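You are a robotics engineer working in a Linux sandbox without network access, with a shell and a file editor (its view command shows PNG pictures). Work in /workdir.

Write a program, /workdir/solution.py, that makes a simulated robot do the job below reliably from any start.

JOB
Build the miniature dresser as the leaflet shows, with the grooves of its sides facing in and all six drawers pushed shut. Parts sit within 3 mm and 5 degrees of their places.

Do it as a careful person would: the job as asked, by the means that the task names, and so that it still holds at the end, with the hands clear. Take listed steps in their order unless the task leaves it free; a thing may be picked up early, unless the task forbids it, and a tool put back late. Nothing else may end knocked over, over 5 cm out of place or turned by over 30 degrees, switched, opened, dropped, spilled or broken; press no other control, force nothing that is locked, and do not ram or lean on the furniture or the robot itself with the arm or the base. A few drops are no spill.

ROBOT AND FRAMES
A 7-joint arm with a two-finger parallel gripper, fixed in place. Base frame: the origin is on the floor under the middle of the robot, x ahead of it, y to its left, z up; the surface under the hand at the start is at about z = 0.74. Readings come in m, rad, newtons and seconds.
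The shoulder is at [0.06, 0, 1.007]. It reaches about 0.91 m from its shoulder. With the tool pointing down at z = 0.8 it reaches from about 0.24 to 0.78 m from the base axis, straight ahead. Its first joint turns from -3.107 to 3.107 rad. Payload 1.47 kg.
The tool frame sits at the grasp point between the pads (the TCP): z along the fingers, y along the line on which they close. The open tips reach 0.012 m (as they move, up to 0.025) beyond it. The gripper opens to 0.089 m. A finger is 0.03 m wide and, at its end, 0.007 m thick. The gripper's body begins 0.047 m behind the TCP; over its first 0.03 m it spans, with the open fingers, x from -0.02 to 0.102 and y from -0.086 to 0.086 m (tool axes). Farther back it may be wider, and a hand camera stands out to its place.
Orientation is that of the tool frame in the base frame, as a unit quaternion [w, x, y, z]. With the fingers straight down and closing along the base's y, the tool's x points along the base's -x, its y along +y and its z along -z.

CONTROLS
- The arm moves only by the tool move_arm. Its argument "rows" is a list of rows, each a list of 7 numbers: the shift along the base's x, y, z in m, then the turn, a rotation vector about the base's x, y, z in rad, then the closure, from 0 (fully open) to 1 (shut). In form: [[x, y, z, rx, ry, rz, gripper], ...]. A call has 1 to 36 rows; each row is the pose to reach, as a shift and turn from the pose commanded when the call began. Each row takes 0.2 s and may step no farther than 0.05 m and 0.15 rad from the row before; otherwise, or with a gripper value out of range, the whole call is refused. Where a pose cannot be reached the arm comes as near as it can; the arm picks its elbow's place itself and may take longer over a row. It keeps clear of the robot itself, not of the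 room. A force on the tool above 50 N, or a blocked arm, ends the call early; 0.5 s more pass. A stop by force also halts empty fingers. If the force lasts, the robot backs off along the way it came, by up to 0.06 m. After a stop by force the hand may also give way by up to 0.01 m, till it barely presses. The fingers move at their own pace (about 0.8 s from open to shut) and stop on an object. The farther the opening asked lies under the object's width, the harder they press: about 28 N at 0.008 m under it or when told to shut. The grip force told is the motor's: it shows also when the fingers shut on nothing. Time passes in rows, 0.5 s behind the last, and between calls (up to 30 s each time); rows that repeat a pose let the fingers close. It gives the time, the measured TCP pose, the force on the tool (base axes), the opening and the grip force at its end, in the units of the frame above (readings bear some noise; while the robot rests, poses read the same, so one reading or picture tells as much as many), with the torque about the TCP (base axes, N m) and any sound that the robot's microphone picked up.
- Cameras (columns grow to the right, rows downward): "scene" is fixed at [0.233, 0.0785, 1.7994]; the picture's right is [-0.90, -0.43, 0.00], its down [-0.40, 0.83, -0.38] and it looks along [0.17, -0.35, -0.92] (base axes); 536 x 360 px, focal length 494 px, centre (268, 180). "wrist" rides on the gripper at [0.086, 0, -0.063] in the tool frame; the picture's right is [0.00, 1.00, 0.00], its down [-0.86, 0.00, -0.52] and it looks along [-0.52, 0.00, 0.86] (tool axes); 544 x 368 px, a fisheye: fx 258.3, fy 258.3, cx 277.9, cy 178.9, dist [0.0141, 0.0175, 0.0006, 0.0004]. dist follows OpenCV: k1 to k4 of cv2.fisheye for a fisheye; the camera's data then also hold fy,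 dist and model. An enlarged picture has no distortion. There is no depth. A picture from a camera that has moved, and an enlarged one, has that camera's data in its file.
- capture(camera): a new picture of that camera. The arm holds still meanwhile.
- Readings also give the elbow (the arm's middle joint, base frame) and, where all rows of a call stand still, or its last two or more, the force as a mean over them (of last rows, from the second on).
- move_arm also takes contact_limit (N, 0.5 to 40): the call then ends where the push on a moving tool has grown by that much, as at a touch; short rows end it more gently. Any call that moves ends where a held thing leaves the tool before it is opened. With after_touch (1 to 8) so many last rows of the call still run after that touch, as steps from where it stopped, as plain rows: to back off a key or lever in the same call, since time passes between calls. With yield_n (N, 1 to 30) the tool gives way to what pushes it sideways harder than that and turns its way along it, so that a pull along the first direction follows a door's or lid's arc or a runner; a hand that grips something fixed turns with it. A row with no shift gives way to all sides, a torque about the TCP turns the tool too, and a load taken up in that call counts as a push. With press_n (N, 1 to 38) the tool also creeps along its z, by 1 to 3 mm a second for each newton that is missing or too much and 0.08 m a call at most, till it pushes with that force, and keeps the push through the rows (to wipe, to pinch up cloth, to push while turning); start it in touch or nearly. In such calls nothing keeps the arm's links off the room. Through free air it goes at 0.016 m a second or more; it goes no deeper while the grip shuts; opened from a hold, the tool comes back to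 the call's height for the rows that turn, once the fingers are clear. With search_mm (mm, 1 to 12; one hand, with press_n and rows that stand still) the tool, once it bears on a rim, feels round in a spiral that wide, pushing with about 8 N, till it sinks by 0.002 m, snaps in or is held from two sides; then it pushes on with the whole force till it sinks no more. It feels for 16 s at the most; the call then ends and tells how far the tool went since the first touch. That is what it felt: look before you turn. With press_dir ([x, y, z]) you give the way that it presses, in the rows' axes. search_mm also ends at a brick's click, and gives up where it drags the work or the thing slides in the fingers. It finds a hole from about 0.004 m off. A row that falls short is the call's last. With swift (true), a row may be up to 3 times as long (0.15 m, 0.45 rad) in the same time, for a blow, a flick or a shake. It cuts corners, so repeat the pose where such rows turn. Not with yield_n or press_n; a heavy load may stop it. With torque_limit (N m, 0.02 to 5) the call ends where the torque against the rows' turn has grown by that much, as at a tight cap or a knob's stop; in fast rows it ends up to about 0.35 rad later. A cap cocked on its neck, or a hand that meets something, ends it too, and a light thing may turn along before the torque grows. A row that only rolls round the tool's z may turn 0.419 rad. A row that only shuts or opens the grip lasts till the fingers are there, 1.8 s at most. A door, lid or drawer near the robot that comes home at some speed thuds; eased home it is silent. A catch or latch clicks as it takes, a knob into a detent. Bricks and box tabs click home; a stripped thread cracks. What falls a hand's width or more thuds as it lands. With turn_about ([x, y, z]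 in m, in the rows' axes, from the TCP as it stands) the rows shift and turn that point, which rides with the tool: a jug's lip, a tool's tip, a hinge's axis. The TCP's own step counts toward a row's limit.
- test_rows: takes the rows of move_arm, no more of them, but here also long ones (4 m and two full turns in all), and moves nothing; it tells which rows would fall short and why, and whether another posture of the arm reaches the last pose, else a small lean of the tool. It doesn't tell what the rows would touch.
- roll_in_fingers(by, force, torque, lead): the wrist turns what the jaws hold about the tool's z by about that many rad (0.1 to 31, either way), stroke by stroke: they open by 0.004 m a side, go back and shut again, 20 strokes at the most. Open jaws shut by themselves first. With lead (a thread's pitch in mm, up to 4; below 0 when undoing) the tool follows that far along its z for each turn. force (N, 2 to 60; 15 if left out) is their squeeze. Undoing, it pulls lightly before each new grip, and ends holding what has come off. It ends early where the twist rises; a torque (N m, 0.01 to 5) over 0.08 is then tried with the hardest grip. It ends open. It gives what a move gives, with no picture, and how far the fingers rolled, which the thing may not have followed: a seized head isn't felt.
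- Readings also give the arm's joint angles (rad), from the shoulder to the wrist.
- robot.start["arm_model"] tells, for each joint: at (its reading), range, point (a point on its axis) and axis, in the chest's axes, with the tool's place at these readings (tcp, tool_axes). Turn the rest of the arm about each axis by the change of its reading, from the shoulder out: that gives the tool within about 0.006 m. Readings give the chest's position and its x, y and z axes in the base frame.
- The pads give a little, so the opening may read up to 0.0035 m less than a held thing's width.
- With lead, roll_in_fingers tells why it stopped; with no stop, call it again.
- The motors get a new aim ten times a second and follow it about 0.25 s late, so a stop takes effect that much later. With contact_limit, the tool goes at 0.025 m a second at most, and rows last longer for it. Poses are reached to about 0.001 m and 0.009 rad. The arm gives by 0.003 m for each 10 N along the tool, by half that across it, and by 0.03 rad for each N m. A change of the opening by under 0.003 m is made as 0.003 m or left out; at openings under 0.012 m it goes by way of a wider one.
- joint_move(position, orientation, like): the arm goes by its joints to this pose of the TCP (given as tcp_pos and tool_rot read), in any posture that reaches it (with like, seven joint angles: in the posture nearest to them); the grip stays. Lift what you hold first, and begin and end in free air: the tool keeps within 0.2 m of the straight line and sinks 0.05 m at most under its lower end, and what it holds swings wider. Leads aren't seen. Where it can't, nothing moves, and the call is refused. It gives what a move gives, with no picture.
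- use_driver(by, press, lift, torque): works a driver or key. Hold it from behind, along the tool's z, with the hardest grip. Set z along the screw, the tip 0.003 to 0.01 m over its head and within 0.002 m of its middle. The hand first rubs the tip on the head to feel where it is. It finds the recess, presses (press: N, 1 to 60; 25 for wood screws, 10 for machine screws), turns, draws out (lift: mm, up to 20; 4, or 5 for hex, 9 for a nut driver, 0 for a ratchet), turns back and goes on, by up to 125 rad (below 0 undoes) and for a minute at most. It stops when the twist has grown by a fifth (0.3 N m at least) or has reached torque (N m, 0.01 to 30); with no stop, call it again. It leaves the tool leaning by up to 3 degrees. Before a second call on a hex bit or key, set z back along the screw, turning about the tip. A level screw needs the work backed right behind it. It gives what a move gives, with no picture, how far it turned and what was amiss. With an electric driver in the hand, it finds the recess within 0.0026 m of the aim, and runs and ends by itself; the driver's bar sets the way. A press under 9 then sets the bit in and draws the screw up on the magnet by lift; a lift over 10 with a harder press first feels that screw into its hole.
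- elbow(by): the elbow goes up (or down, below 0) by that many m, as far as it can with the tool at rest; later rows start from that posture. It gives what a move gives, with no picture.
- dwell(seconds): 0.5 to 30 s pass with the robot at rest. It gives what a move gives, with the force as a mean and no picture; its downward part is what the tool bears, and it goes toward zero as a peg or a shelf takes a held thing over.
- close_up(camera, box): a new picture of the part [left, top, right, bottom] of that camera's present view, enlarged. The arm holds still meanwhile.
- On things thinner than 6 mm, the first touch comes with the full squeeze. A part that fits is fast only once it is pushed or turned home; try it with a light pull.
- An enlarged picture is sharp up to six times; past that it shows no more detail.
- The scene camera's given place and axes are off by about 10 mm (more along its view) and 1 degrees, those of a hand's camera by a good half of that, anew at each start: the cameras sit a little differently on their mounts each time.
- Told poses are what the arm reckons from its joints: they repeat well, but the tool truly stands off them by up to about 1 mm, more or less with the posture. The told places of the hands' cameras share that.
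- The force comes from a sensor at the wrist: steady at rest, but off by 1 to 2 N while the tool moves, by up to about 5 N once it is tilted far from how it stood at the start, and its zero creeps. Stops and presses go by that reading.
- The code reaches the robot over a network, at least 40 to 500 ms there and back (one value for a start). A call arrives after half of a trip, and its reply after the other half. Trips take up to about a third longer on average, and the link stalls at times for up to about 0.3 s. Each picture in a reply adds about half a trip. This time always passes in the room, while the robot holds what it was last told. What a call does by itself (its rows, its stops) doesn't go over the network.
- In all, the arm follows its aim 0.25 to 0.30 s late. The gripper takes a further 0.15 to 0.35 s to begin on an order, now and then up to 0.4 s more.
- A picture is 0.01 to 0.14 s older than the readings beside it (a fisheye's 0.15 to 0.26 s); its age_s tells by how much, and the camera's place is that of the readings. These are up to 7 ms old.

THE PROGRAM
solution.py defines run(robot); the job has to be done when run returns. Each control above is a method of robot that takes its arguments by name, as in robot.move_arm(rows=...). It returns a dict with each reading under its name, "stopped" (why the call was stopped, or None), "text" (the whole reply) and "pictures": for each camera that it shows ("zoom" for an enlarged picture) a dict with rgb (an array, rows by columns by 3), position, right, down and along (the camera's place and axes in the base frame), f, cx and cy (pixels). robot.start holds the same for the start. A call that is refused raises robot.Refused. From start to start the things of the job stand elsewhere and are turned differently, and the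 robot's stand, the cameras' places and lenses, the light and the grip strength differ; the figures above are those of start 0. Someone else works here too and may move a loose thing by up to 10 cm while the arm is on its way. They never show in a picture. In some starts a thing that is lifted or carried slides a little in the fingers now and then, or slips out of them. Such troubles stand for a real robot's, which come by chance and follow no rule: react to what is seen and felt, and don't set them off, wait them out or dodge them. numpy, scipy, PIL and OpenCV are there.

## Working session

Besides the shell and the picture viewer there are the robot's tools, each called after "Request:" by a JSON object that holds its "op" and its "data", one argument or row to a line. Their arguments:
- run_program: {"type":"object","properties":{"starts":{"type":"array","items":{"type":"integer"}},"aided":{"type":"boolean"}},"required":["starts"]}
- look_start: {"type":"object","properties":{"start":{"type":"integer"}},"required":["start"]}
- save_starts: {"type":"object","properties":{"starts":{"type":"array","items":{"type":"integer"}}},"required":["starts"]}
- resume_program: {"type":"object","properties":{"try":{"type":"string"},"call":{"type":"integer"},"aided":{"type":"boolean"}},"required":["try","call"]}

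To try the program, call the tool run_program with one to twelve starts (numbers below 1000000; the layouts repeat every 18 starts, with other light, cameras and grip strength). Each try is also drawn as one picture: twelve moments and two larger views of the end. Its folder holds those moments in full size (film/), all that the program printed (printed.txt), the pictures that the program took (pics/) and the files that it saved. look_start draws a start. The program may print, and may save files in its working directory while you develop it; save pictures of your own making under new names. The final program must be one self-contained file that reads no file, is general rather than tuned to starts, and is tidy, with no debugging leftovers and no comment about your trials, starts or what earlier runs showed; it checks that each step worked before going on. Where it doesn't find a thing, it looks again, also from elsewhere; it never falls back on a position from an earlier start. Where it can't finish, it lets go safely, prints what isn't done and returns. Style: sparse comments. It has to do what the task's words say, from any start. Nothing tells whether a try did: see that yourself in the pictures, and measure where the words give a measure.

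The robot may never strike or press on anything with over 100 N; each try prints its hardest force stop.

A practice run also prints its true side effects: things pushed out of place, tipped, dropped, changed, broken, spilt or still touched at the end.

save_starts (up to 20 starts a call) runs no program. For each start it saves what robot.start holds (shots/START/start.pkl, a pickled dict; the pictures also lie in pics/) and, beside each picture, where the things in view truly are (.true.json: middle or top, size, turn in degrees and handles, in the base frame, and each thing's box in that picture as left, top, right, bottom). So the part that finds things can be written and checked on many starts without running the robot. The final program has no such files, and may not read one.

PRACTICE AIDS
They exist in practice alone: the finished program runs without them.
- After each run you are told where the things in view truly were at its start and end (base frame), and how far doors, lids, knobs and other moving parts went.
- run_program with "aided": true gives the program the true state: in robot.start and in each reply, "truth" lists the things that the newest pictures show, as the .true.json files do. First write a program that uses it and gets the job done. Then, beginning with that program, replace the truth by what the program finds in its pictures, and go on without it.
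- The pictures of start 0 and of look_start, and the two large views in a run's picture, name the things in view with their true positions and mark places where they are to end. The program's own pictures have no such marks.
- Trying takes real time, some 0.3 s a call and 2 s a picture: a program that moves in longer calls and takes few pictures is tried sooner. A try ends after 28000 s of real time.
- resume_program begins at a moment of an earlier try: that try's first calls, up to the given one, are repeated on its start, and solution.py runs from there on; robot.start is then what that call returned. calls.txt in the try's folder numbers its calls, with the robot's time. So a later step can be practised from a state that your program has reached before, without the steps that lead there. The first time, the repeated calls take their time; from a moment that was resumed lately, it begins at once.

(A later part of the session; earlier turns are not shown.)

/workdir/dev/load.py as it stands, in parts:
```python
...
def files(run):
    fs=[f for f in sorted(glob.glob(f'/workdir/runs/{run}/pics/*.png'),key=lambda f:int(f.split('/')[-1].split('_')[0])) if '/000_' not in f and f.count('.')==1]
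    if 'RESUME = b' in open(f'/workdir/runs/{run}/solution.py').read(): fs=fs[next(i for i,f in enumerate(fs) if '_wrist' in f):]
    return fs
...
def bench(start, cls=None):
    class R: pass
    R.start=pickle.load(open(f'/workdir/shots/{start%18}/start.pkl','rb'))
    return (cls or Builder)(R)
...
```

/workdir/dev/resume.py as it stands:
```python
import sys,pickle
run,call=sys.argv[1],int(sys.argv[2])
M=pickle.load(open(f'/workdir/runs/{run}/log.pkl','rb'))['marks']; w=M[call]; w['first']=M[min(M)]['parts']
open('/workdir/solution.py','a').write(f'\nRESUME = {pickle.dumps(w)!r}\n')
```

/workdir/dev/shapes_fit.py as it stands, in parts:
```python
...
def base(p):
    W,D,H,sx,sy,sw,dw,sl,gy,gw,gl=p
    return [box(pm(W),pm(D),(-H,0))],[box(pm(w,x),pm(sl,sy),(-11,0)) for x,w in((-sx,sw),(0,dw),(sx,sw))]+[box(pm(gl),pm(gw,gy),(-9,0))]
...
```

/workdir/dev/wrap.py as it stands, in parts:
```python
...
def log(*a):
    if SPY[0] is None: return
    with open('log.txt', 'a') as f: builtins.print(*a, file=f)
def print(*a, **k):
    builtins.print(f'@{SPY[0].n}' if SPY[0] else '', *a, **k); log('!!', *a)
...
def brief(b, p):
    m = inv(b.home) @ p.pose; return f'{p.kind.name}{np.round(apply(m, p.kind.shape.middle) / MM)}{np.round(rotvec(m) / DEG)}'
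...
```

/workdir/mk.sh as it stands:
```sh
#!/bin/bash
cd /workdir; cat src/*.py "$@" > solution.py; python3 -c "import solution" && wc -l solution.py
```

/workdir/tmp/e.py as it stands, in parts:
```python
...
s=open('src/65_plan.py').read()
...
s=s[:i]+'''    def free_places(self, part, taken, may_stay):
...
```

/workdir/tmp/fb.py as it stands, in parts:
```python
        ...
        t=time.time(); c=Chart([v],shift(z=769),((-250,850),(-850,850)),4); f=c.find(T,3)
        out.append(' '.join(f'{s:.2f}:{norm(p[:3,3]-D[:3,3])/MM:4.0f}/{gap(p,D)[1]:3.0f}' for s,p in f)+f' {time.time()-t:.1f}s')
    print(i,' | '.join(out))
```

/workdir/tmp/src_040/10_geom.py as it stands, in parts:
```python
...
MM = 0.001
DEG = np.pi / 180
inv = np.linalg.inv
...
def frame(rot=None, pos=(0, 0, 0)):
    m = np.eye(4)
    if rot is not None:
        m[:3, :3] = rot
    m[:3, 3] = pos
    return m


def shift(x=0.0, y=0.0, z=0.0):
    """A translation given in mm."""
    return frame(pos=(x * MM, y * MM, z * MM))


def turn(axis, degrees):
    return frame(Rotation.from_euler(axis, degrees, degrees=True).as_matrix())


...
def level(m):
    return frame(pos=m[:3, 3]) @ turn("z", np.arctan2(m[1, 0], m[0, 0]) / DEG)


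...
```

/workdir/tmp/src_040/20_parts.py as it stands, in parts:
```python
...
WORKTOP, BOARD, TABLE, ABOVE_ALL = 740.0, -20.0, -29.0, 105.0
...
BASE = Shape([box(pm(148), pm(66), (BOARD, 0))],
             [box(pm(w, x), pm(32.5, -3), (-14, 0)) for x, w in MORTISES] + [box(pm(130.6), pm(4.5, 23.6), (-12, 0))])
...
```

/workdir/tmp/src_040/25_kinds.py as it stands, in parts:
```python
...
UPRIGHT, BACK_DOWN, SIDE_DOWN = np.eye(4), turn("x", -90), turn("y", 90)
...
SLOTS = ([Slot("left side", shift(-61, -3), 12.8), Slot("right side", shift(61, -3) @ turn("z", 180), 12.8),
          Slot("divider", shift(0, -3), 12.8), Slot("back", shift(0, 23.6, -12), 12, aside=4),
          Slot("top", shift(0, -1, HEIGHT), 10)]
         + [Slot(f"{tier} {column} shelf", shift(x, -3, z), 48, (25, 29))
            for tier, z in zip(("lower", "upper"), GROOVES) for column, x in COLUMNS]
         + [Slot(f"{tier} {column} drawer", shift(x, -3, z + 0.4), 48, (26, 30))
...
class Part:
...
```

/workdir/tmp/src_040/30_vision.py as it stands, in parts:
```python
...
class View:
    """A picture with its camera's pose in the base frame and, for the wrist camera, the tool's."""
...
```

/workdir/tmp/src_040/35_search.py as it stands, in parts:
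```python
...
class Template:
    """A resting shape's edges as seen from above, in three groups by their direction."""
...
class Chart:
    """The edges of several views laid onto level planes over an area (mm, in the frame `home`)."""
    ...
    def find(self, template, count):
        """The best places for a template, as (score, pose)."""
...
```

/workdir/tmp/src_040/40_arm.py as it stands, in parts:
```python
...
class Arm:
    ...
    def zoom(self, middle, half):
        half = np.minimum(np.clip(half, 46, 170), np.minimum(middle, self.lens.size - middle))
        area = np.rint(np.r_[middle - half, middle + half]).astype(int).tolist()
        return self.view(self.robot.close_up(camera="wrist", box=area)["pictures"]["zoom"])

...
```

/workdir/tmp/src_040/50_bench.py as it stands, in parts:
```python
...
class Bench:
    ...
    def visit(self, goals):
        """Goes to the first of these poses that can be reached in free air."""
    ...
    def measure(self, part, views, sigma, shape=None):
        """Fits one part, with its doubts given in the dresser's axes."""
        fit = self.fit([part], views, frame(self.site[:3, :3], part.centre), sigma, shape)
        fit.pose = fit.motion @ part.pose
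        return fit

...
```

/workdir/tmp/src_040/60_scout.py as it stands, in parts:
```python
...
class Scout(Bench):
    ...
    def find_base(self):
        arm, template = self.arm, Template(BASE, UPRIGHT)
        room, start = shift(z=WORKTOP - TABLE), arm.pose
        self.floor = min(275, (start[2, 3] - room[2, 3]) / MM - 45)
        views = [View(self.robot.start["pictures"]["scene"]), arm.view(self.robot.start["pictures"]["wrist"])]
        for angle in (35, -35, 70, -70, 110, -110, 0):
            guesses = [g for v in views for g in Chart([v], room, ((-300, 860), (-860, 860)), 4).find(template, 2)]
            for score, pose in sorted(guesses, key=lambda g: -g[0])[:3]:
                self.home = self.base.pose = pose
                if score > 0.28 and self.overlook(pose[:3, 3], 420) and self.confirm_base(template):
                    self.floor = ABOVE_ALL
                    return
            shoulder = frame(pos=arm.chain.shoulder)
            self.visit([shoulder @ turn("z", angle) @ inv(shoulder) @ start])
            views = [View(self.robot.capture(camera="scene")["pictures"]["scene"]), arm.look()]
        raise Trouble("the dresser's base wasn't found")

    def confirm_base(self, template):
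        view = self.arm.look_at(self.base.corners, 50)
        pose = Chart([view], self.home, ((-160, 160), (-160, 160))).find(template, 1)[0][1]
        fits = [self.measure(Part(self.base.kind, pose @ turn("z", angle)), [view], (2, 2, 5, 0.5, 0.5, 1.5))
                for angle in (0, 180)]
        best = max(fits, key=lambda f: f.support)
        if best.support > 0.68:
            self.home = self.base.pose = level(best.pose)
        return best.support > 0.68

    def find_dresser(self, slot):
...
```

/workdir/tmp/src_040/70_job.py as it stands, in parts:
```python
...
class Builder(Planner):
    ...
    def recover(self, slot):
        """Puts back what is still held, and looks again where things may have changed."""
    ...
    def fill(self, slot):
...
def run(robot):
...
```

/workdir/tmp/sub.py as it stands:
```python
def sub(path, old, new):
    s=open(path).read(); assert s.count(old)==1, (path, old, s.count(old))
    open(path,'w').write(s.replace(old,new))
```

View /workdir/tmp/m.png

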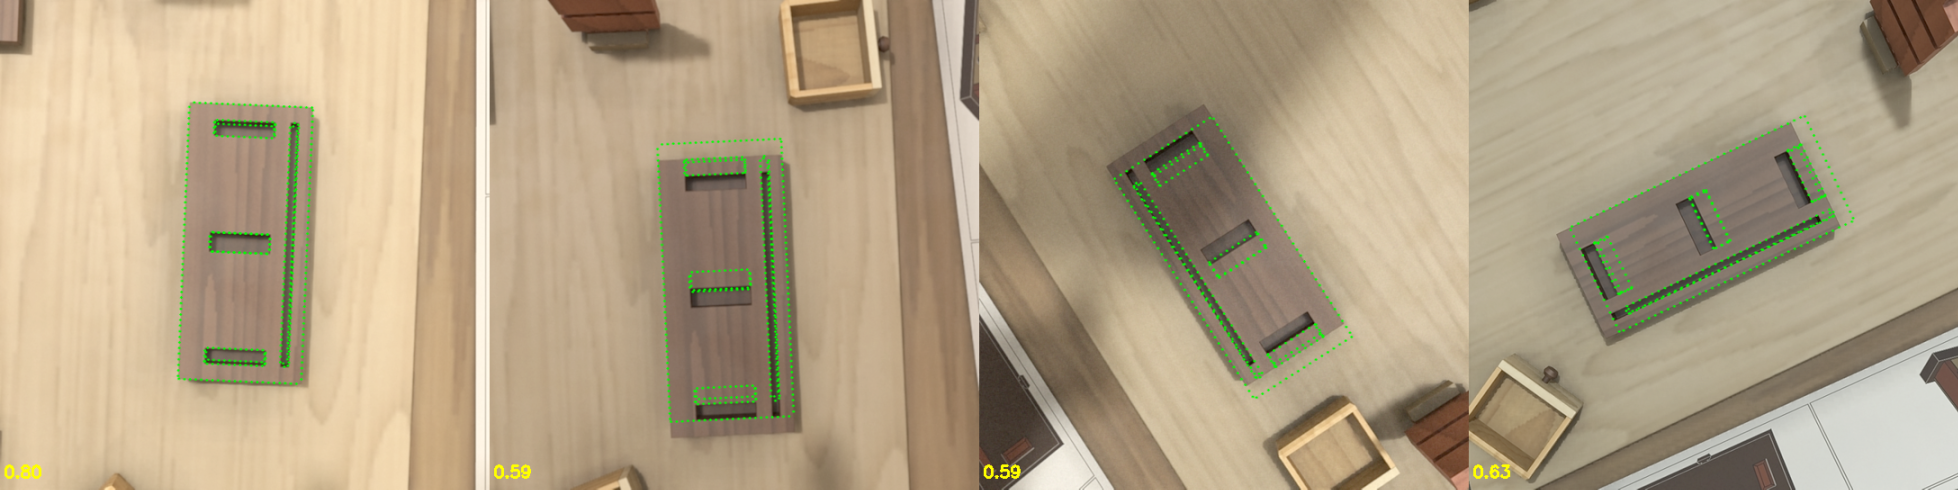

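```bash
cd /workdir && cat > tmp/t.py <<'EOF'
from dev.load import *
import os
def load(f):
    d=json.load(open(f[:-4]+'.json')); d['rgb']=np.array(Image.open(f).convert('RGB')); return d
T=Template(BASE,UPRIGHT)
def test(run,k):
    fs=[f for f in files(run) if 'zoom' in f]
    p=load(fs[k]); v=View(p); b=bench(int(run.split('start')[1]))
    c=v.pose; z=(WORKTOP-TABLE)*MM; s=(z-c[2,3])/c[2,2]; pos=c[:3,3]+s*c[:3,2]
    b.home=b.base.pose=frame(pos=pos); t=time.time()
    score,pose=Chart([v],b.home,((-160,160),(-160,160))).find(T,1)[0]
    old=max((b.measure(Part(b.base.kind,pose@turn('z',a)),[v],(2,2,5,.5,.5,1.5)) for a in (0,180)),key=lambda f:f.support)
    fits=[b.measure(Part(b.base.kind,pose@shift(x)@turn('z',a)),[v],(3,3,8,.5,.5,1.5)) for a in (0,180) for x in (0,-9,9)]
    best=max(fits,key=lambda f:f.support)
    print(run,k,f'old {old.support:.2f}/{old.balance:.2f} new {best.support:.2f}/{best.balance:.2f}',np.round([f.support for f in fits],2), np.round(best.pose[:3,3],3), f'{time.time()-t:.1f}s')
for r in [f'040_start{s}' for s in range(108,118)]+[f'035_start{s}' for s in range(99,108)]+[f'032_start{s}' for s in range(90,99)]+[f'019_start{s}' for s in range(78,90)]:
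    try: test(r,0)
    except Exception as e: print(r,e)
for k in range(1,14): test('040_start109',k)
for k in range(1,8): test('040_start116',k)
EOF
python3 -m tmp.t
```

```text
 040_start108 0 old 0.59/0.35 new 0.85/0.56 [0.85 0.5  0.85 0.58 0.4  0.58] [ 0.44 -0.3   0.76] 1.7s
 040_start109 0 old 0.80/0.54 new 0.80/0.54 [0.8  0.8  0.8  0.52 0.52 0.52] [0.37 0.51 0.77] 1.7s
 040_start110 0 old 0.63/0.37 new 0.87/0.56 [0.87 0.52 0.87 0.58 0.41 0.58] [0.47 0.21 0.76] 1.7s
 040_start111 0 old 0.89/0.58 new 0.89/0.58 [0.89 0.89 0.89 0.6  0.6  0.6 ] [0.26 0.54 0.77] 1.8s
 040_start112 0 old 0.62/0.35 new 0.80/0.53 [0.8  0.54 0.8  0.52 0.4  0.51] [0.47 0.1  0.77] 1.8s
 040_start113 0 old 0.59/0.34 new 0.85/0.56 [0.85 0.5  0.85 0.57 0.39 0.57] [0.37 0.51 0.77] 1.7s
 040_start114 0 old 0.87/0.57 new 0.87/0.56 [0.87 0.87 0.62 0.59 0.59 0.59] [0.4  0.47 0.78] 1.7s
 040_start115 0 old 0.80/0.50 new 0.80/0.50 [0.8  0.8  0.58 0.53 0.37 0.38] [0.46 0.05 0.78] 1.7s
 040_start116 0 old 0.59/0.35 new 0.80/0.54 [0.8  0.5  0.8  0.51 0.39 0.53] [0.43 0.51 0.77] 1.7s
 040_start117 0 old 0.76/0.51 new 0.76/0.51 [0.76 0.76 0.76 0.49 0.39 0.48] [0.37 0.5  0.78] 1.7s
 035_start99 0 old 0.85/0.57 new 0.85/0.57 [0.85 0.85 0.63 0.6  0.6  0.6 ] [0.37 0.51 0.77] 1.7s
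 035_start100 0 old 0.86/0.55 new 0.86/0.55 [0.86 0.86 0.63 0.6  0.6  0.49] [0.37 0.44 0.76] 1.8s
 035_start101 0 old 0.84/0.51 new 0.84/0.51 [0.84 0.84 0.84 0.55 0.55 0.55] [0.36 0.51 0.77] 1.7s
 035_start102 0 old 0.88/0.55 new 0.89/0.55 [0.89 0.88 0.88 0.62 0.62 0.43] [0.33 0.47 0.78] 1.7s
 035_start103 0 old 0.81/0.54 new 0.82/0.55 [0.81 0.82 0.81 0.57 0.57 0.45] [0.47 0.05 0.76] 1.6s
 035_start104 0 old 0.56/0.34 new 0.79/0.53 [0.79 0.47 0.79 0.52 0.31 0.52] [0.4  0.47 0.77] 1.7s
 035_start105 0 old 0.74/0.49 new 0.75/0.49 [0.75 0.74 0.53 0.44 0.44 0.37] [0.47 0.49 0.78] 1.7s
 035_start106 0 old 0.61/0.34 new 0.85/0.49 [0.85 0.53 0.85 0.59 0.34 0.59] [0.47 0.05 0.77] 1.7s
 035_start107 0 old 0.84/0.56 new 0.84/0.56 [0.84 0.84 0.6  0.59 0.59 0.42] [0.33 0.47 0.77] 1.8s
 032_start90 0 old 0.57/0.31 new 0.83/0.52 [0.83 0.49 0.83 0.51 0.31 0.51] [ 0.43 -0.29  0.76] 1.6s
 032_start91 0 old 0.60/0.35 new 0.85/0.57 [0.85 0.51 0.85 0.57 0.4  0.57] [0.38 0.51 0.76] 1.7s
 032_start92 0 old 0.89/0.57 new 0.89/0.57 [0.89 0.87 0.89 0.63 0.63 0.63] [0.47 0.2  0.77] 1.7s
 032_start93 0 old 0.57/0.36 new 0.83/0.55 [0.83 0.48 0.83 0.56 0.32 0.56] [0.27 0.55 0.77] 1.8s
 032_start94 0 old 0.83/0.52 new 0.83/0.52 [0.83 0.83 0.83 0.54 0.54 0.54] [0.47 0.1  0.77] 1.7s
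 032_start95 0 old 0.87/0.56 new 0.87/0.56 [0.87 0.63 0.87 0.62 0.46 0.62] [0.37 0.51 0.76] 1.7s
 032_start96 0 old 0.59/0.35 new 0.83/0.56 [0.83 0.59 0.83 0.55 0.33 0.55] [0.4  0.47 0.77] 1.6s
 032_start97 0 old 0.61/0.34 new 0.86/0.56 [0.85 0.6  0.86 0.58 0.4  0.57] [0.47 0.05 0.77] 1.6s
 032_start98 0 old 0.58/0.33 new 0.78/0.51 [0.78 0.5  0.78 0.54 0.4  0.54] [0.45 0.51 0.78] 1.6s
 019_start78 [Errno 2] No such file or directory: '/workdir/runs/019_start78/solution.py'
 019_start79 0 old 0.58/0.34 new 0.76/0.52 [0.76 0.58 0.76 0.48 0.31 0.48] [0.47 0.04 0.77] 1.6s
 019_start80 0 old 0.61/0.34 new 0.86/0.54 [0.86 0.53 0.86 0.61 0.35 0.61] [0.43 0.51 0.76] 1.5s
 019_start81 [Errno 2] No such file or directory: '/workdir/runs/019_start81/solution.py'
 019_start82 0 old 0.88/0.52 new 0.90/0.52 [0.88 0.64 0.9  0.58 0.43 0.47] [0.36 0.43 0.75] 1.7s
 019_start83 0 old 0.77/0.53 new 0.77/0.53 [0.77 0.77 0.54 0.51 0.42 0.52] [0.36 0.5  0.78] 1.6s
 019_start84 [Errno 2] No such file or directory: '/workdir/runs/019_start84/solution.py'
 019_start85 0 old 0.63/0.36 new 0.87/0.57 [0.87 0.63 0.87 0.62 0.41 0.62] [0.47 0.05 0.77] 1.7s
 019_start86 0 old 0.77/0.43 new 0.77/0.43 [0.77 0.77 0.77 0.57 0.57 0.47] [0.41 0.47 0.77] 1.8s
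 019_start87 [Errno 2] No such file or directory: '/workdir/runs/019_start87/solution.py'
 019_start88 0 old 0.59/0.35 new 0.80/0.53 [0.8  0.53 0.8  0.52 0.39 0.52] [0.46 0.05 0.76] 1.8s
 019_start89 0 old 0.57/0.32 new 0.82/0.55 [0.82 0.48 0.82 0.57 0.31 0.57] [0.34 0.47 0.77] 1.7s
 040_start109 1 old 0.36/0.23 new 0.39/0.28 [0.39 0.37 0.39 0.34 0.32 0.35] [0.51 0.66 0.76] 1.7s
 040_start109 2 old 0.36/0.27 new 0.37/0.27 [0.32 0.31 0.3  0.37 0.34 0.31] [0.13 0.52 0.75] 1.8s
 040_start109 3 old 0.48/0.30 new 0.53/0.31 [0.52 0.5  0.53 0.48 0.46 0.48] [0.13 0.52 0.77] 1.3s
 040_start109 4 old 0.57/0.35 new 0.81/0.55 [0.81 0.48 0.81 0.53 0.37 0.53] [0.37 0.51 0.77] 1.7s
 040_start109 5 old 0.55/0.33 new 0.79/0.54 [0.79 0.55 0.79 0.51 0.31 0.51] [0.37 0.51 0.77] 1.9s
 040_start109 6 old 0.32/0.24 new 0.32/0.24 [0.31 0.29 0.32 0.31 0.26 0.32] [0.56 0.66 0.77] 1.8s
 040_start109 7 old 0.23/0.18 new 0.23/0.18 [0.23 0.21 0.2  0.21 0.18 0.17] [0.39 0.   0.77] 1.4s
 040_start109 8 old 0.80/0.55 new 0.80/0.54 [0.8  0.8  0.8  0.53 0.53 0.53] [0.37 0.51 0.77] 1.8s
 040_start109 9 old 0.29/0.24 new 0.31/0.24 [0.29 0.29 0.28 0.31 0.31 0.27] [0.56 0.65 0.77] 2.0s
 040_start109 10 old 0.17/0.13 new 0.18/0.15 [0.15 0.15 0.15 0.18 0.15 0.17] [-0.1   0.42  0.78] 1.3s
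 040_start109 11 old 0.60/0.35 new 0.88/0.58 [0.88 0.88 0.51 0.58 0.58 0.34] [0.36 0.51 0.77] 1.8s
 040_start109 12 old 0.38/0.23 new 0.40/0.29 [0.4  0.39 0.38 0.37 0.32 0.37] [0.51 0.66 0.76] 1.7s
 040_start109 13 old 0.34/0.26 new 0.40/0.29 [0.4  0.32 0.33 0.35 0.27 0.26] [0.13 0.53 0.75] 1.8s
 040_start116 1 old 0.25/0.20 new 0.25/0.19 [0.25 0.25 0.24 0.24 0.25 0.21] [0.6  0.67 0.78] 1.7s
 040_start116 2 old 0.29/0.21 new 0.35/0.26 [0.29 0.25 0.35 0.27 0.24 0.33] [0.2  0.53 0.76] 1.6s
 040_start116 3 old 0.28/0.23 new 0.32/0.26 [0.3  0.29 0.25 0.32 0.3  0.25] [0.2  0.53 0.76] 1.1s
 040_start116 4 old 0.56/0.35 new 0.82/0.54 [0.82 0.47 0.82 0.55 0.31 0.55] [0.44 0.51 0.77] 1.8s
 040_start116 5 old 0.25/0.18 new 0.25/0.19 [0.25 0.25 0.2  0.25 0.25 0.23] [0.6  0.67 0.77] 1.9s
 040_start116 6 old 0.55/0.34 new 0.78/0.54 [0.78 0.56 0.78 0.49 0.29 0.49] [0.44 0.51 0.77] 1.6s
 040_start116 7 old 0.20/0.20 new 0.26/0.23 [0.23 0.26 0.23 0.2  0.24 0.26] [0.5  0.21 0.78] 1.2s
```

```bash
cd /workdir && python3 - <<'EOF'
import sys; sys.path.insert(0,'tmp')
from sub import sub
sub('src/60_scout.py','''        fits = [self.measure(Part(self.base.kind, pose @ turn("z", angle)), [view], (2, 2, 5, 0.5, 0.5, 1.5))
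                for angle in (0, 180)]
        best = max(fits, key=lambda f: f.support)
        if best.support > 0.68:
            self.home = self.base.pose = level(best.pose)
        return best.support > 0.68
''','''        # The guess may be off by the width of a mortise.
        guesses = [Part(self.base.kind, pose @ shift(x) @ turn("z", angle)) for x in (0, -9, 9) for angle in (0, 180)]
        best = max((self.measure(guess, [view], (3, 3, 8, 0.5, 0.5, 1.5)) for guess in guesses), key=lambda f: f.support)
        if best.support > 0.65:
            self.home = self.base.pose = level(best.pose)
        return best.support > 0.65
''')
EOF
sed -n 28,52p runs/040_start116/calls.txt | cut -c1-60 | tr '\n' ';'; echo; python3 - <<'EOF'
import json,glob
for f in sorted(glob.glob('/workdir/runs/040_start116/pics/*zoom.json'))[:11]:
    d=json.load(open(f)); print(f[-13:],[round(x,3) for x in d['position']],[round(x,2) for x in d['along']])
EOF
ls runs/040_start116/ runs/040_start116/film
```

```text
28 60.7 s dwell;29 61.3 s close_up;30 66.7 s move_arm;31 68.5 s joint_move;32 69.9 s dwell;33 70.5 s close_up;34 78.3 s move_arm;35 80.5 s move_arm;36 81.1 s capture;37 82.9 s dwell;38 83.3 s close_up;39 90.9 s capture;40 92.6 s dwell;41 93.2 s close_up;42 101.6 s capture;43 103.4 s dwell;44 103.9 s close_up;45 112.2 s capture;46 114.0 s dwell;47 114.4 s close_up;48 121.4 s capture;49 123.1 s dwell;50 123.6 s close_up;51 136.0 s capture;52 137.7 s dwell;
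004_zoom.json [0.416, 0.533, 1.189] [0.0, -0.0, -1.0]
009_zoom.json [0.589, 0.609, 1.189] [-0.0, -0.0, -1.0]
013_zoom.json [0.193, 0.512, 1.189] [0.0, -0.0, -1.0]
016_zoom.json [0.193, 0.512, 1.189] [0.0, -0.0, -1.0]
020_zoom.json [0.417, 0.533, 1.189] [0.0, -0.0, -1.0]
024_zoom.json [0.589, 0.613, 1.191] [0.0, 0.0, -1.0]
028_zoom.json [0.435, 0.517, 1.187] [-0.0, -0.0, -1.0]
033_zoom.json [0.26, 0.3, 1.08] [0.43, -0.29, -0.85]
037_zoom.json [0.416, 0.532, 1.189] [0.01, -0.0, -1.0]
042_zoom.json [0.589, 0.608, 1.189] [-0.0, -0.0, -1.0]
048_zoom.json [-0.282, 0.114, 1.08] [0.18, 0.49, -0.85]
runs/040_start116/:
calls.txt
film
film.png
pics
printed.txt
solution.py

runs/040_start116/film:
00_0s.png
01_21s.png
02_38s.png
03_51s.png
04_78s.png
05_102s.png
06_121s.png
07_156s.png
08_184s.png
09_216s.png
10_244s.png
11_265s.png
```

View /workdir/runs/040_start116/film.png

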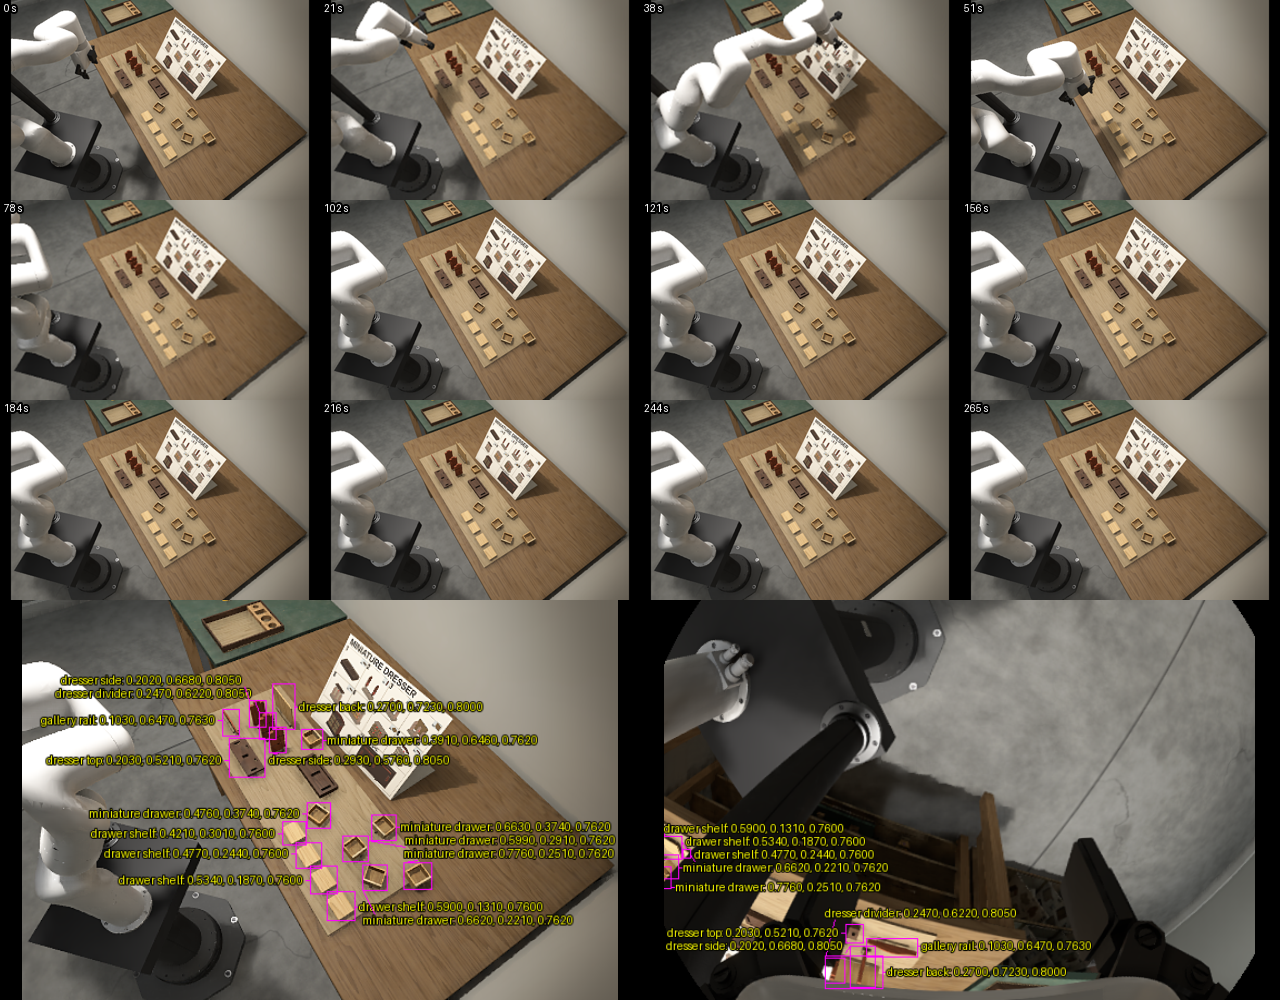

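```bash
cd /workdir && python3 - <<'EOF'
import sys; sys.path.insert(0,'tmp')
from sub import sub
sub('src/60_scout.py','''        for angle in (35, -35, 70, -70, 110, -110, 0):
''','''        shoulder, (x, y, _) = frame(pos=arm.chain.shoulder), start[:3, 3] - arm.chain.shoulder
        for heading in (0, 40, -40, 75, -75, 0):
''')
sub('src/60_scout.py','''            shoulder = frame(pos=arm.chain.shoulder)
            self.visit([shoulder @ turn("z", angle) @ inv(shoulder) @ start])
''','''            self.visit([shoulder @ turn("z", heading - np.arctan2(y, x) / DEG) @ inv(shoulder) @ start])
''')
EOF
./mk.sh dev/wrap.py
```

```text
2152 solution.py
```

Request:
{"op": "run_program", "data": {
  "starts": [110,115],
  "aided": true
}}

```text
start 110: the program ran to its end; ended at 1118 s after 654 calls; force stops 0; side effects: none; picture: runs/041_start110/film.png
truly, at the start (base frame, m): dresser side middle [0.415, 0.35, 0.805], turned -90.0 degrees; dresser divider middle [0.415, 0.415, 0.805], turned -90.0 degrees; dresser side middle [0.415, 0.48, 0.805], turned 90.0 degrees; dresser back middle [0.502, 0.47, 0.8], turned -90.0 degrees; dresser top middle [0.312, 0.375, 0.762], turned -90.0 degrees; gallery rail middle [0.33, 0.535, 0.763], turned -90.0 degrees; drawer shelf middle [0.31, 0.065, 0.76], turned -90.0 degrees; drawer shelf middle [0.31, -0.015, 0.76], turned -90.0 degrees; drawer shelf middle [0.31, -0.095, 0.76], turned -90.0 degrees; drawer shelf middle [0.31, -0.175, 0.76], turned -90.0 degrees; miniature drawer middle [0.518, 0.065, 0.762], turned -151.0 degrees; miniature drawer middle [0.262, 0.138, 0.762], turned 177.0 degrees; miniature drawer middle [0.576, -0.162, 0.76], turned -166.0 degrees; miniature drawer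 middle [0.413, -0.005, 0.762], turned -164.0 degrees; miniature drawer middle [0.432, -0.229, 0.76], turned -164.0 degrees; miniature drawer middle [0.399, -0.132, 0.762], turned 111.0 degrees
truly, at the end (base frame, m): dresser side middle [0.467, 0.262, 0.813], turned -90.0 degrees; dresser divider middle [0.467, 0.201, 0.813], turned -90.0 degrees; dresser side middle [0.468, 0.14, 0.813], turned 91.0 degrees; dresser back middle [0.494, 0.201, 0.807], turned -89.0 degrees; dresser top middle [0.469, 0.201, 0.863], turned -89.0 degrees; gallery rail middle [0.488, 0.201, 0.874], turned -89.0 degrees; drawer shelf middle [0.468, 0.231, 0.83], turned 91.0 degrees; drawer shelf middle [0.468, 0.17, 0.83], turned 91.0 degrees; drawer shelf middle [0.468, 0.17, 0.798], turned 91.0 degrees; drawer shelf middle [0.468, 0.232, 0.798], turned 91.0 degrees; miniature drawer middle [0.463, 0.17, 0.845], turned -90.0 degrees; miniature drawer middle [0.463, 0.232, 0.845], turned -90.0 degrees; miniature drawer middle [0.462, 0.232, 0.813], turned -90.0 degrees; miniature drawer middle [0.463, 0.169, 0.782], turned -90.0 degrees; miniature drawer middle [0.462, 0.232, 0.782], turned -90.0 degrees; miniature drawer middle [0.463, 0.17, 0.813], turned -90.0 degrees
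@329 upper right shelf: the arm was stopped on its way (stopped in row 8: the held thing left the tool; the commanded pose is now the measured one)
@653 drift [-0.24  2.23] 0.5
@654 The dresser is built and its drawers are shut.
@654 t 1117.9

start 115: the program ran to its end; ended at 1491 s after 724 calls; force stops 0; side effects: none; picture: runs/041_start115/film.png
truly, at the start (base frame, m): dresser side middle [0.415, 0.2, 0.805], turned -90.0 degrees; dresser divider middle [0.415, 0.265, 0.805], turned -90.0 degrees; dresser side middle [0.415, 0.33, 0.805], turned 90.0 degrees; dresser back middle [0.502, 0.32, 0.8], turned -90.0 degrees; dresser top middle [0.312, 0.225, 0.762], turned -90.0 degrees; gallery rail middle [0.33, 0.385, 0.763], turned -90.0 degrees; drawer shelf middle [0.31, -0.085, 0.76], turned -90.0 degrees; drawer shelf middle [0.31, -0.165, 0.76], turned -90.0 degrees; drawer shelf middle [0.31, -0.245, 0.76], turned -90.0 degrees; drawer shelf middle [0.31, -0.325, 0.76], turned -90.0 degrees; miniature drawer middle [0.492, -0.092, 0.762], turned 48.0 degrees; miniature drawer middle [0.52, -0.276, 0.762], turned 178.0 degrees; miniature drawer middle [0.445, -0.383, 0.759], turned 32.0 degrees; miniature drawer middle [0.294, 0.076, 0.762], turned 62.0 degrees; miniature drawer middle [0.402, -0.14, 0.762], turned -100.0 degrees; miniature drawer middle [0.386, -0.247, 0.762], turned 27.0 degrees
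truly, at the end (base frame, m): dresser side middle [0.471, 0.112, 0.813], turned -90.0 degrees; dresser divider middle [0.471, 0.051, 0.813], turned -90.0 degrees; dresser side middle [0.47, -0.01, 0.813], turned 90.0 degrees; dresser top middle [0.473, 0.051, 0.863], turned -91.0 degrees; gallery rail middle [0.492, 0.051, 0.874], turned -91.0 degrees; drawer shelf middle [0.472, 0.082, 0.83], turned 90.0 degrees; drawer shelf middle [0.471, 0.02, 0.798], turned 90.0 degrees; drawer shelf middle [0.472, 0.082, 0.798], turned 90.0 degrees; drawer shelf middle [0.472, 0.02, 0.83], turned 90.0 degrees; miniature drawer middle [0.467, 0.082, 0.813], turned -90.0 degrees; miniature drawer middle [0.467, 0.083, 0.782], turned -90.0 degrees; miniature drawer middle [0.467, 0.02, 0.845], turned -90.0 degrees; miniature drawer middle [0.467, 0.02, 0.813], turned -90.0 degrees; miniature drawer middle [0.468, 0.082, 0.845], turned -90.0 degrees; miniature drawer middle [0.467, 0.02, 0.782], turned -90.0 degrees; dresser leaflet middle [0.68, 0.05, 0.873], turned -90.0 degrees
@189 back: the back has slid in the fingers
@482 middle left drawer: the drawer isn't seen in the fingers
@616 upper right drawer: the fingers didn't get hold of the drawer
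@722 drift [-1.95  5.67] -0.2
@724 The dresser is built and its drawers are shut.
@724 t 1490.9
```

```bash
cd /workdir && grep "== " runs/041_start110/log.txt | head -6; grep "== " runs/041_start115/log.txt | head -8; echo; sed -n 100,165p runs/040_start110/calls.txt | awk '{printf "%s:%s:%s ", $1,$2,substr($4,1,2)}'; echo; echo; sed -n 135,200p runs/040_start115/calls.txt | awk '{printf "%s:%s:%s ", $1,$2,substr($4,1,2)}'; python3 - <<'EOF'
import cv2,numpy as np
ims=[cv2.imread(f'/workdir/runs/040_start{s}/film.png')[600:] for s in (110,115)]
cv2.imwrite('/workdir/tmp/m.png',np.vstack(ims))
EOF
```

```text
== left side mark 89 t=182
== left side mark 110 t=219
== right side mark 112 t=220
== right side mark 135 t=258
== divider mark 137 t=259
== divider mark 160 t=295
== left side mark 103 t=262
== left side mark 124 t=306
== right side mark 126 t=308
== right side mark 151 t=354
== divider mark 153 t=356
== divider mark 177 t=399
== back mark 179 t=400
== back mark 207 t=453

100:202.6:cl 101:204.6:mo 102:205.7:dw 103:205.9:cl 104:207.0:mo 105:210.7:mo 106:211.8:dw 107:212.0:cl 108:213.5:mo 109:215.8:mo 110:217.0:dw 111:217.1:cl 112:220.1:mo 113:221.4:mo 114:222.6:dw 115:222.8:cl 116:227.6:mo 117:229.4:mo 118:231.3:mo 119:232.5:dw 120:232.6:cl 121:236.6:mo 122:238.1:mo 123:239.8:mo 124:240.9:dw 125:241.1:cl 126:242.8:mo 127:244.0:dw 128:244.2:cl 129:246.9:mo 130:248.3:jo 131:249.4:dw 132:249.6:cl 133:254.5:mo 134:255.7:dw 135:255.8:cl 136:260.2:mo 137:261.7:mo 138:262.9:dw 139:263.1:cl 140:268.2:mo 141:269.7:mo 142:271.6:mo 143:272.7:dw 144:272.9:cl 145:275.1:mo 146:276.2:dw 147:276.4:cl 148:280.1:mo 149:281.4:mo 150:283.7:mo 151:287.5:mo 152:288.7:mo 153:289.9:dw 154:290.1:cl 155:295.1:mo 156:296.4:mo 157:298.3:mo 158:299.4:dw 159:299.6:cl 160:302.2:mo 161:303.4:dw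 162:303.6:cl 163:307.3:mo 164:308.4:mo 165:310.7:mo 

135:311.9:cl 136:314.2:mo 137:315.5:dw 138:315.9:cl 139:317.4:mo 140:321.5:mo 141:322.9:dw 142:323.3:cl 143:325.2:mo 144:328.4:mo 145:329.8:dw 146:330.2:cl 147:334.5:mo 148:335.8:mo 149:337.1:mo 150:338.5:dw 151:338.8:cl 152:342.7:mo 153:344.4:mo 154:346.3:mo 155:347.7:dw 156:348.1:cl 157:351.1:mo 158:354.2:mo 159:356.1:mo 160:357.5:dw 161:357.9:cl 162:361.0:mo 163:362.4:dw 164:362.8:cl 165:365.6:mo 166:367.1:dw 167:367.4:cl 168:374.6:mo 169:376.0:dw 170:376.4:cl 171:385.3:mo 172:387.0:mo 173:388.4:dw 174:388.8:cl 175:393.4:mo 176:394.9:mo 177:397.0:mo 178:398.4:dw 179:398.8:cl 180:402.7:mo 181:404.0:mo 182:405.4:dw 183:405.8:cl 184:409.7:mo 185:412.0:mo 186:414.5:mo 187:417.7:mo 188:418.9:mo 189:420.5:mo 190:421.9:dw 191:422.3:cl 192:424.0:mo 193:425.1:mo 194:426.5:dw 195:426.9:cl 196:430.5:mo 197:432.9:mo 198:435.0:mo 199:436.3:dw 200:436.7:cl 
```

View /workdir/tmp/m.png

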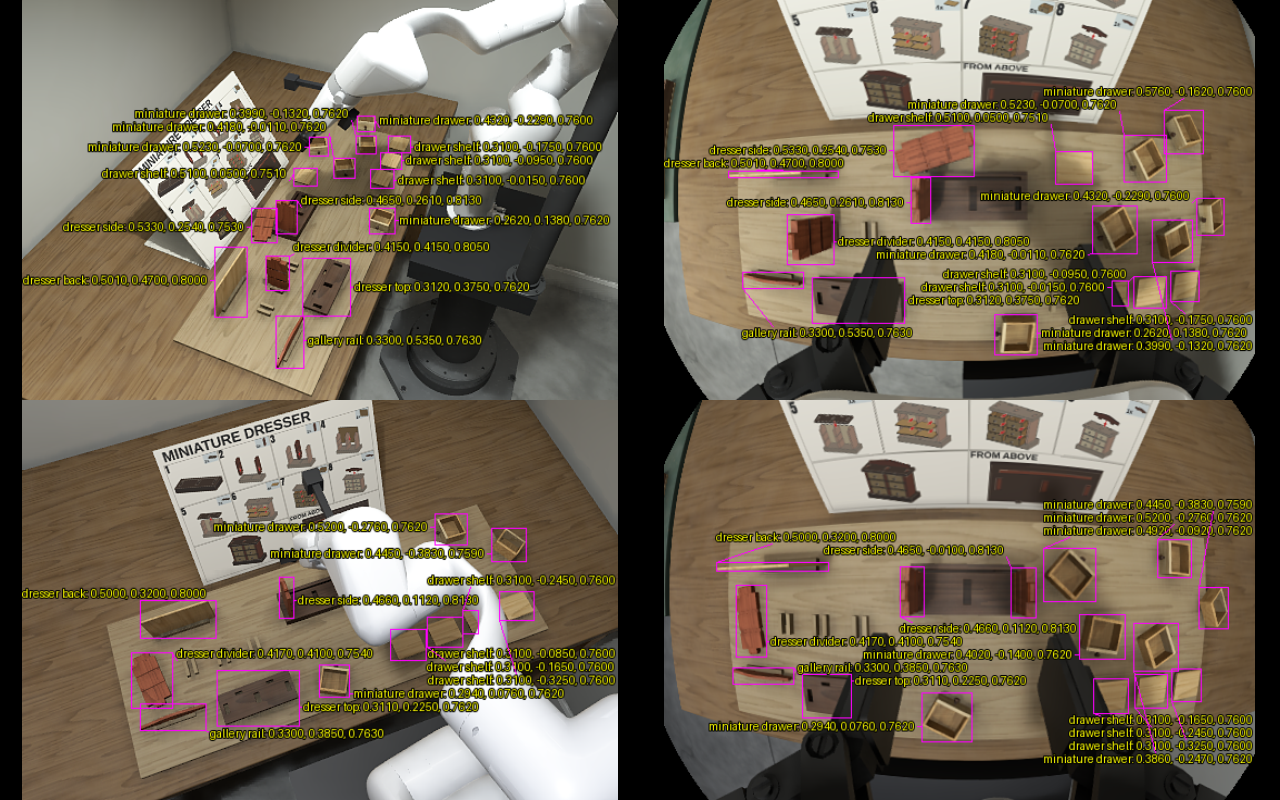

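```bash
cd /workdir && cat > dev/x_lost.py <<'EOF'

def main(b):
    slot = next(s for s in SLOTS if s not in b.done)
    b.arm.aim = b.arm.pose; b.arm.closure = 1 - b.arm.opening / 88.9
    b.lost = next(p for p in b.loose if p.kind is slot.kind); b.pick = None
    b.recover(slot)
    b.fill(slot)
    print('done', [s.name for s in b.done])
EOF
./mk.sh dev/wrap.py dev/x_lost.py && python3 dev/resume.py 041_start115 153
cat > dev/brief.sh <<'EOF'
#!/bin/bash
# usage: brief.sh RUN FROM COUNT
sed 's/ q=\[[^]]*\]//; s/ bal=.*//; s/move_arm rows=/mv/; s/lim=None //; s/  */ /g; s/; the commanded.*//; s/ t=[0-9.]* p=/ p=/' /workdir/runs/$1/log.txt | grep -v "judge\|identify\|route\|planned\|joint_move\|OFF\|base+" | cut -c1-${4:-170} | tail -n +${2:-1} | head -${3:-60}
EOF
chmod +x dev/brief.sh
```

```text
2160 solution.py
```

Request:
{"op": "resume_program", "data": {
  "try": "040_start115",
  "call": 157
}}

```text
start 115: the program ran to its end; ended at 1037 s after 341 calls; force stops 0; side effects: none; picture: runs/042_start115/film.png
truly, at the start (base frame, m): dresser side middle [0.415, 0.2, 0.805], turned -90.0 degrees; dresser divider middle [0.415, 0.265, 0.805], turned -90.0 degrees; dresser side middle [0.415, 0.33, 0.805], turned 90.0 degrees; dresser back middle [0.502, 0.32, 0.8], turned -90.0 degrees; dresser top middle [0.312, 0.225, 0.762], turned -90.0 degrees; gallery rail middle [0.33, 0.385, 0.763], turned -90.0 degrees; drawer shelf middle [0.31, -0.085, 0.76], turned -90.0 degrees; drawer shelf middle [0.31, -0.165, 0.76], turned -90.0 degrees; drawer shelf middle [0.31, -0.245, 0.76], turned -90.0 degrees; drawer shelf middle [0.31, -0.325, 0.76], turned -90.0 degrees; miniature drawer middle [0.492, -0.092, 0.762], turned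 48.0 degrees; miniature drawer middle [0.52, -0.276, 0.762], turned 178.0 degrees; miniature drawer middle [0.445, -0.383, 0.759], turned 32.0 degrees; miniature drawer middle [0.294, 0.076, 0.762], turned 62.0 degrees; miniature drawer middle [0.402, -0.14, 0.762], turned -100.0 degrees; miniature drawer middle [0.386, -0.247, 0.762], turned 27.0 degrees
truly, at the end (base frame, m): dresser side middle [0.466, 0.111, 0.813], turned -90.0 degrees; dresser divider middle [0.417, 0.409, 0.754], turned -167.0 degrees; dresser side middle [0.466, -0.011, 0.813], turned 90.0 degrees; dresser back middle [0.5, 0.32, 0.8], turned -90.0 degrees; dresser top middle [0.311, 0.225, 0.762], turned -89.0 degrees; gallery rail middle [0.33, 0.385, 0.763], turned -90.0 degrees; drawer shelf middle [0.31, -0.085, 0.76], turned -90.0 degrees; drawer shelf middle [0.31, -0.165, 0.76], turned -90.0 degrees; drawer shelf middle [0.31, -0.245, 0.76], turned -90.0 degrees; drawer shelf middle [0.31, -0.325, 0.76], turned -90.0 degrees; miniature drawer middle [0.492, -0.092, 0.762], turned 48.0 degrees; miniature drawer middle [0.52, -0.276, 0.762], turned 178.0 degrees; miniature drawer middle [0.445, -0.383, 0.759], turned 32.0 degrees; miniature drawer middle [0.294, 0.076, 0.762], turned 62.0 degrees; miniature drawer middle [0.402, -0.14, 0.762], turned -100.0 degrees; miniature drawer middle [0.386, -0.247, 0.762], turned 27.0 degrees
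@54 divider: the divider isn't seen in the fingers
@98 divider: the divider isn't seen in the fingers
@142 divider: the divider isn't seen in the fingers
@186 divider: the divider isn't seen in the fingers
@230 divider: the divider isn't seen in the fingers
@285 divider: the divider isn't seen in the fingers
@329 divider: the divider isn't seen in the fingers
@329 Stopped: the divider couldn't be fitted.
@329 drift [-1.14 -0.04] -0.2
@341 Not done: divider, back, top, lower left shelf, lower right shelf, upper left shelf, upper right shelf, bottom left drawer, bottom right drawer, middle left drawer, middle right drawer, upper left drawer, upper right drawer, rail.
@341 t 1036.8
```

```bash
cd /workdir && dev/brief.sh 042_start115 1 60
```

```text
 [3] mv7 p=[455.2 364.9 961.1] F=[-0.9 1.2 -1.1] w=39.2 
 [4] mv1 p=[455.2 364.8 961. ] F=[-0.9 1.1 -0.9] w=88.9 
 [7] mv6 p=[458.3 228.7 961.7] F=[-0.7 1.4 -0.5] w=88.9 
 [10] mv5 p=[351. 307.1 961.4] F=[-0.7 1.4 -0.7] w=88.9 
 FOUND 16 drawer[292. -86. -7.][ -0. 0. 117.] drawer[139. 20. -6.][ -0. -0. 138.] drawer[191. -63. -6.][ -0. -0. -10.] drawer[330. 49. -7.][ -0. -0. -92.] top[-176. -154.
 [13] mv9 p=[ 467.9 90.1 1041.4] F=[-1. 1.2 -0.6] w=88.9 
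== divider mark 15 t=375
!! make room divider
 take divider[-187. -114. 1.][ 59. 69. -66.] cost 1.07 room 9 g [-16. -0. 20.] [ 1. 0.01 -0.1 ] [ 0.65 -0.04 0. 2.48 -0. 0.71 0.49]
 [16] mv16 p=[377.3 239.5 845.4] F=[-0.2 0.2 0.4] w=88.9 
 [17] mv1 p=[377.4 239.5 844.7] F=[0.4 0.4 0. ] w=66.0 
 fit 8 @19 divider: d=[-0.24 -0.44 -0.04][ 0.05 -0.24 0.26] sup=0.70
 [20] mv12 lim=6.0 p=[376.8 240.1 784.8] F=[0.4 0.6 0.3] w=66.0 
 [21] mv1 p=[376.5 239.7 784.7] F=[-0.1 -0.1 0.3] w=48.0 
 [22] mv5 p=[376.6 239.8 809.9] F=[ 0.2 0.7 -0.4] w=48.0 
 fit 9 @24 divider held: d=[ 0.23 1.24 -0.33][ 0.02 -0.33 -0.03] sup=0.63
 fit 10 @24 divider held: d=[ 0.04 1.24 -0.24][ 0. -0.34 -0.04] sup=0.63
 set down [-366.53 -7. -13.81]
 [25] mv8 p=[438.6 414.3 849.8] F=[ 0.2 0.6 -0.6] w=48.0 
 [26] mv2 p=[439.1 414.7 799.3] F=[ 0. 0.5 -0.3] w=48.0 
 fit 11 @28 divider held: d=[-0.32 -0.01 0.32][0.03 0.06 0.15] sup=0.63
 fit 12 @28 divider held: d=[-0.61 -0.02 0.49][0.05 0.02 0.15] sup=0.64
 [29] mv13 lim=4.0 p=[439.4 415. 773.5] F=[-1. 0.2 2.2] w=48.0 
 [30] mv1 p=[438.9 414.6 771.8] F=[-0.1 0.7 -0.2] w=56.3 
 [31] mv8 p=[437.9 414.5 831.6] F=[ 0.1 0.5 -0.3] w=56.3 
== divider mark 31 t=411
 take divider[-361. -50. -10.][ 59. 69. -66.] cost 4.12 room 9 g [15. 0. 88.] [-0.71 0. -0.71] [ 1.09 0.17 -0. 2.4 -1.39 0.54 2.17]
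 [32] mv9 p=[336. 396.3 850.5] F=[ 1.6 -0.7 -1.1] w=56.3 
 [33] mv1 p=[336. 396.5 825. ] F=[ 1.9 -0.2 -1. ] w=56.3 
 [34] mv1 p=[335.6 396.5 825.2] F=[ 1.5 -0.6 -0.7] w=65.6 
 fit 13 @36 divider: d=[ 0.12 -0.84 -4.28][ 4.98 -0.04 0.63] sup=0.70
== divider mark 36 t=420
 take divider[-361. -50. -14.][ 76. -64. 76.] cost 4.79 room 9 g [22. -0. 87.] [-0.71 0. -0.71] [ 1.14 0.18 0. 2.41 -1.52 0.62 2.31]
 [37] mv1 p=[330.1 395.2 821.4] F=[ 1.6 -0.4 -0.5] w=65.6 
 [38] mv1 p=[329.8 395.4 821.5] F=[ 1.6 -0.4 -0.4] w=65.6 
 fit 14 @40 divider: d=[-0.15 0.28 -0.24][ 0.35 -0.02 0. ] sup=0.72
 [41] mv11 lim=6.0 p=[370.5 402.9 778. ] F=[ 1.8 -0.8 -0.9] w=65.6 
 [42] mv1 p=[371.4 402.5 778.1] F=[ 1.5 -0.7 -0.9] w=48.0 
 [43] mv5 p=[371.6 402.9 803. ] F=[ 1.9 -0.4 -1.4] w=48.0 
 fit 15 @45 divider held: d=[-0.3 0.8 0.73][-0.05 0.82 -0.41] sup=0.67
 fit 16 @45 divider held: d=[-0.66 0.74 0.92][-0.21 1.31 -0.58] sup=0.69
 [46] mv29 p=[ 467.4 26. 1070.6] F=[ 1.7 -0.8 -1. ] w=48.0 
 [48] mv7 p=[467.2 26.4 885. ] F=[ 2. -0.8 -1.1] w=48.0 
 fit 17 @50 divider held: d=[-0.14 -0.49 -0.54][ 0.19 -0.07 0.02] sup=0.75
 fit 18 @50 divider held: d=[ 0.02 -0.4 -0.89][0.23 0.5 0.3 ] sup=0.81
 gauge True 28.3 28.4
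 [51] mv5 lim=6.0 p=[465.2 27. 872. ] F=[ 1.7 -0.6 -0.7] w=48.0 
 fit 20 @53 divider held: d=[0. 0. 0.][0. 0. 0.] sup=0.00
 fit 21 @53 divider held: d=[0. 0. 0.][0. 0. 0.] sup=0.00
 fit 22 @53 divider held: d=[0. 0. 0.][0. 0. 0.] sup=0.00
!! back out divider 18
 [54] mv7 p=[465.7 27.1 887.6] F=[ 1.6 -0.7 -0.8] w=48.0 
!! divider: the divider isn't seen in the fingers
 fit 23 @56 divider held: d=[ 0.18 -0.03 0.34][ 0.06 0.03 -0.09] sup=0.81
 fit 24 @56 divider held: d=[ 0.18 -0.04 0.42][ 0.08 -0.2 -0.11] sup=0.82
 set down [-367.71 -7.06 -14.33]
 [57] mv26 p=[ 370.9 403. 1069.8] F=[ 1.9 -0.5 -1.3] w=48.0 
 [59] mv9 p=[371.9 403.3 804. ] F=[ 1.7 -0.4 -0.9] w=48.0 
 fit 25 @61 divider held: d=[-1.03 0.54 1.79][-0.23 -2.73 0. ] sup=0.57
 fit 26 @61 divider held: d=[-0.14 0.54 1.59][-0.36 -4.06 -0.18] sup=0.67
```

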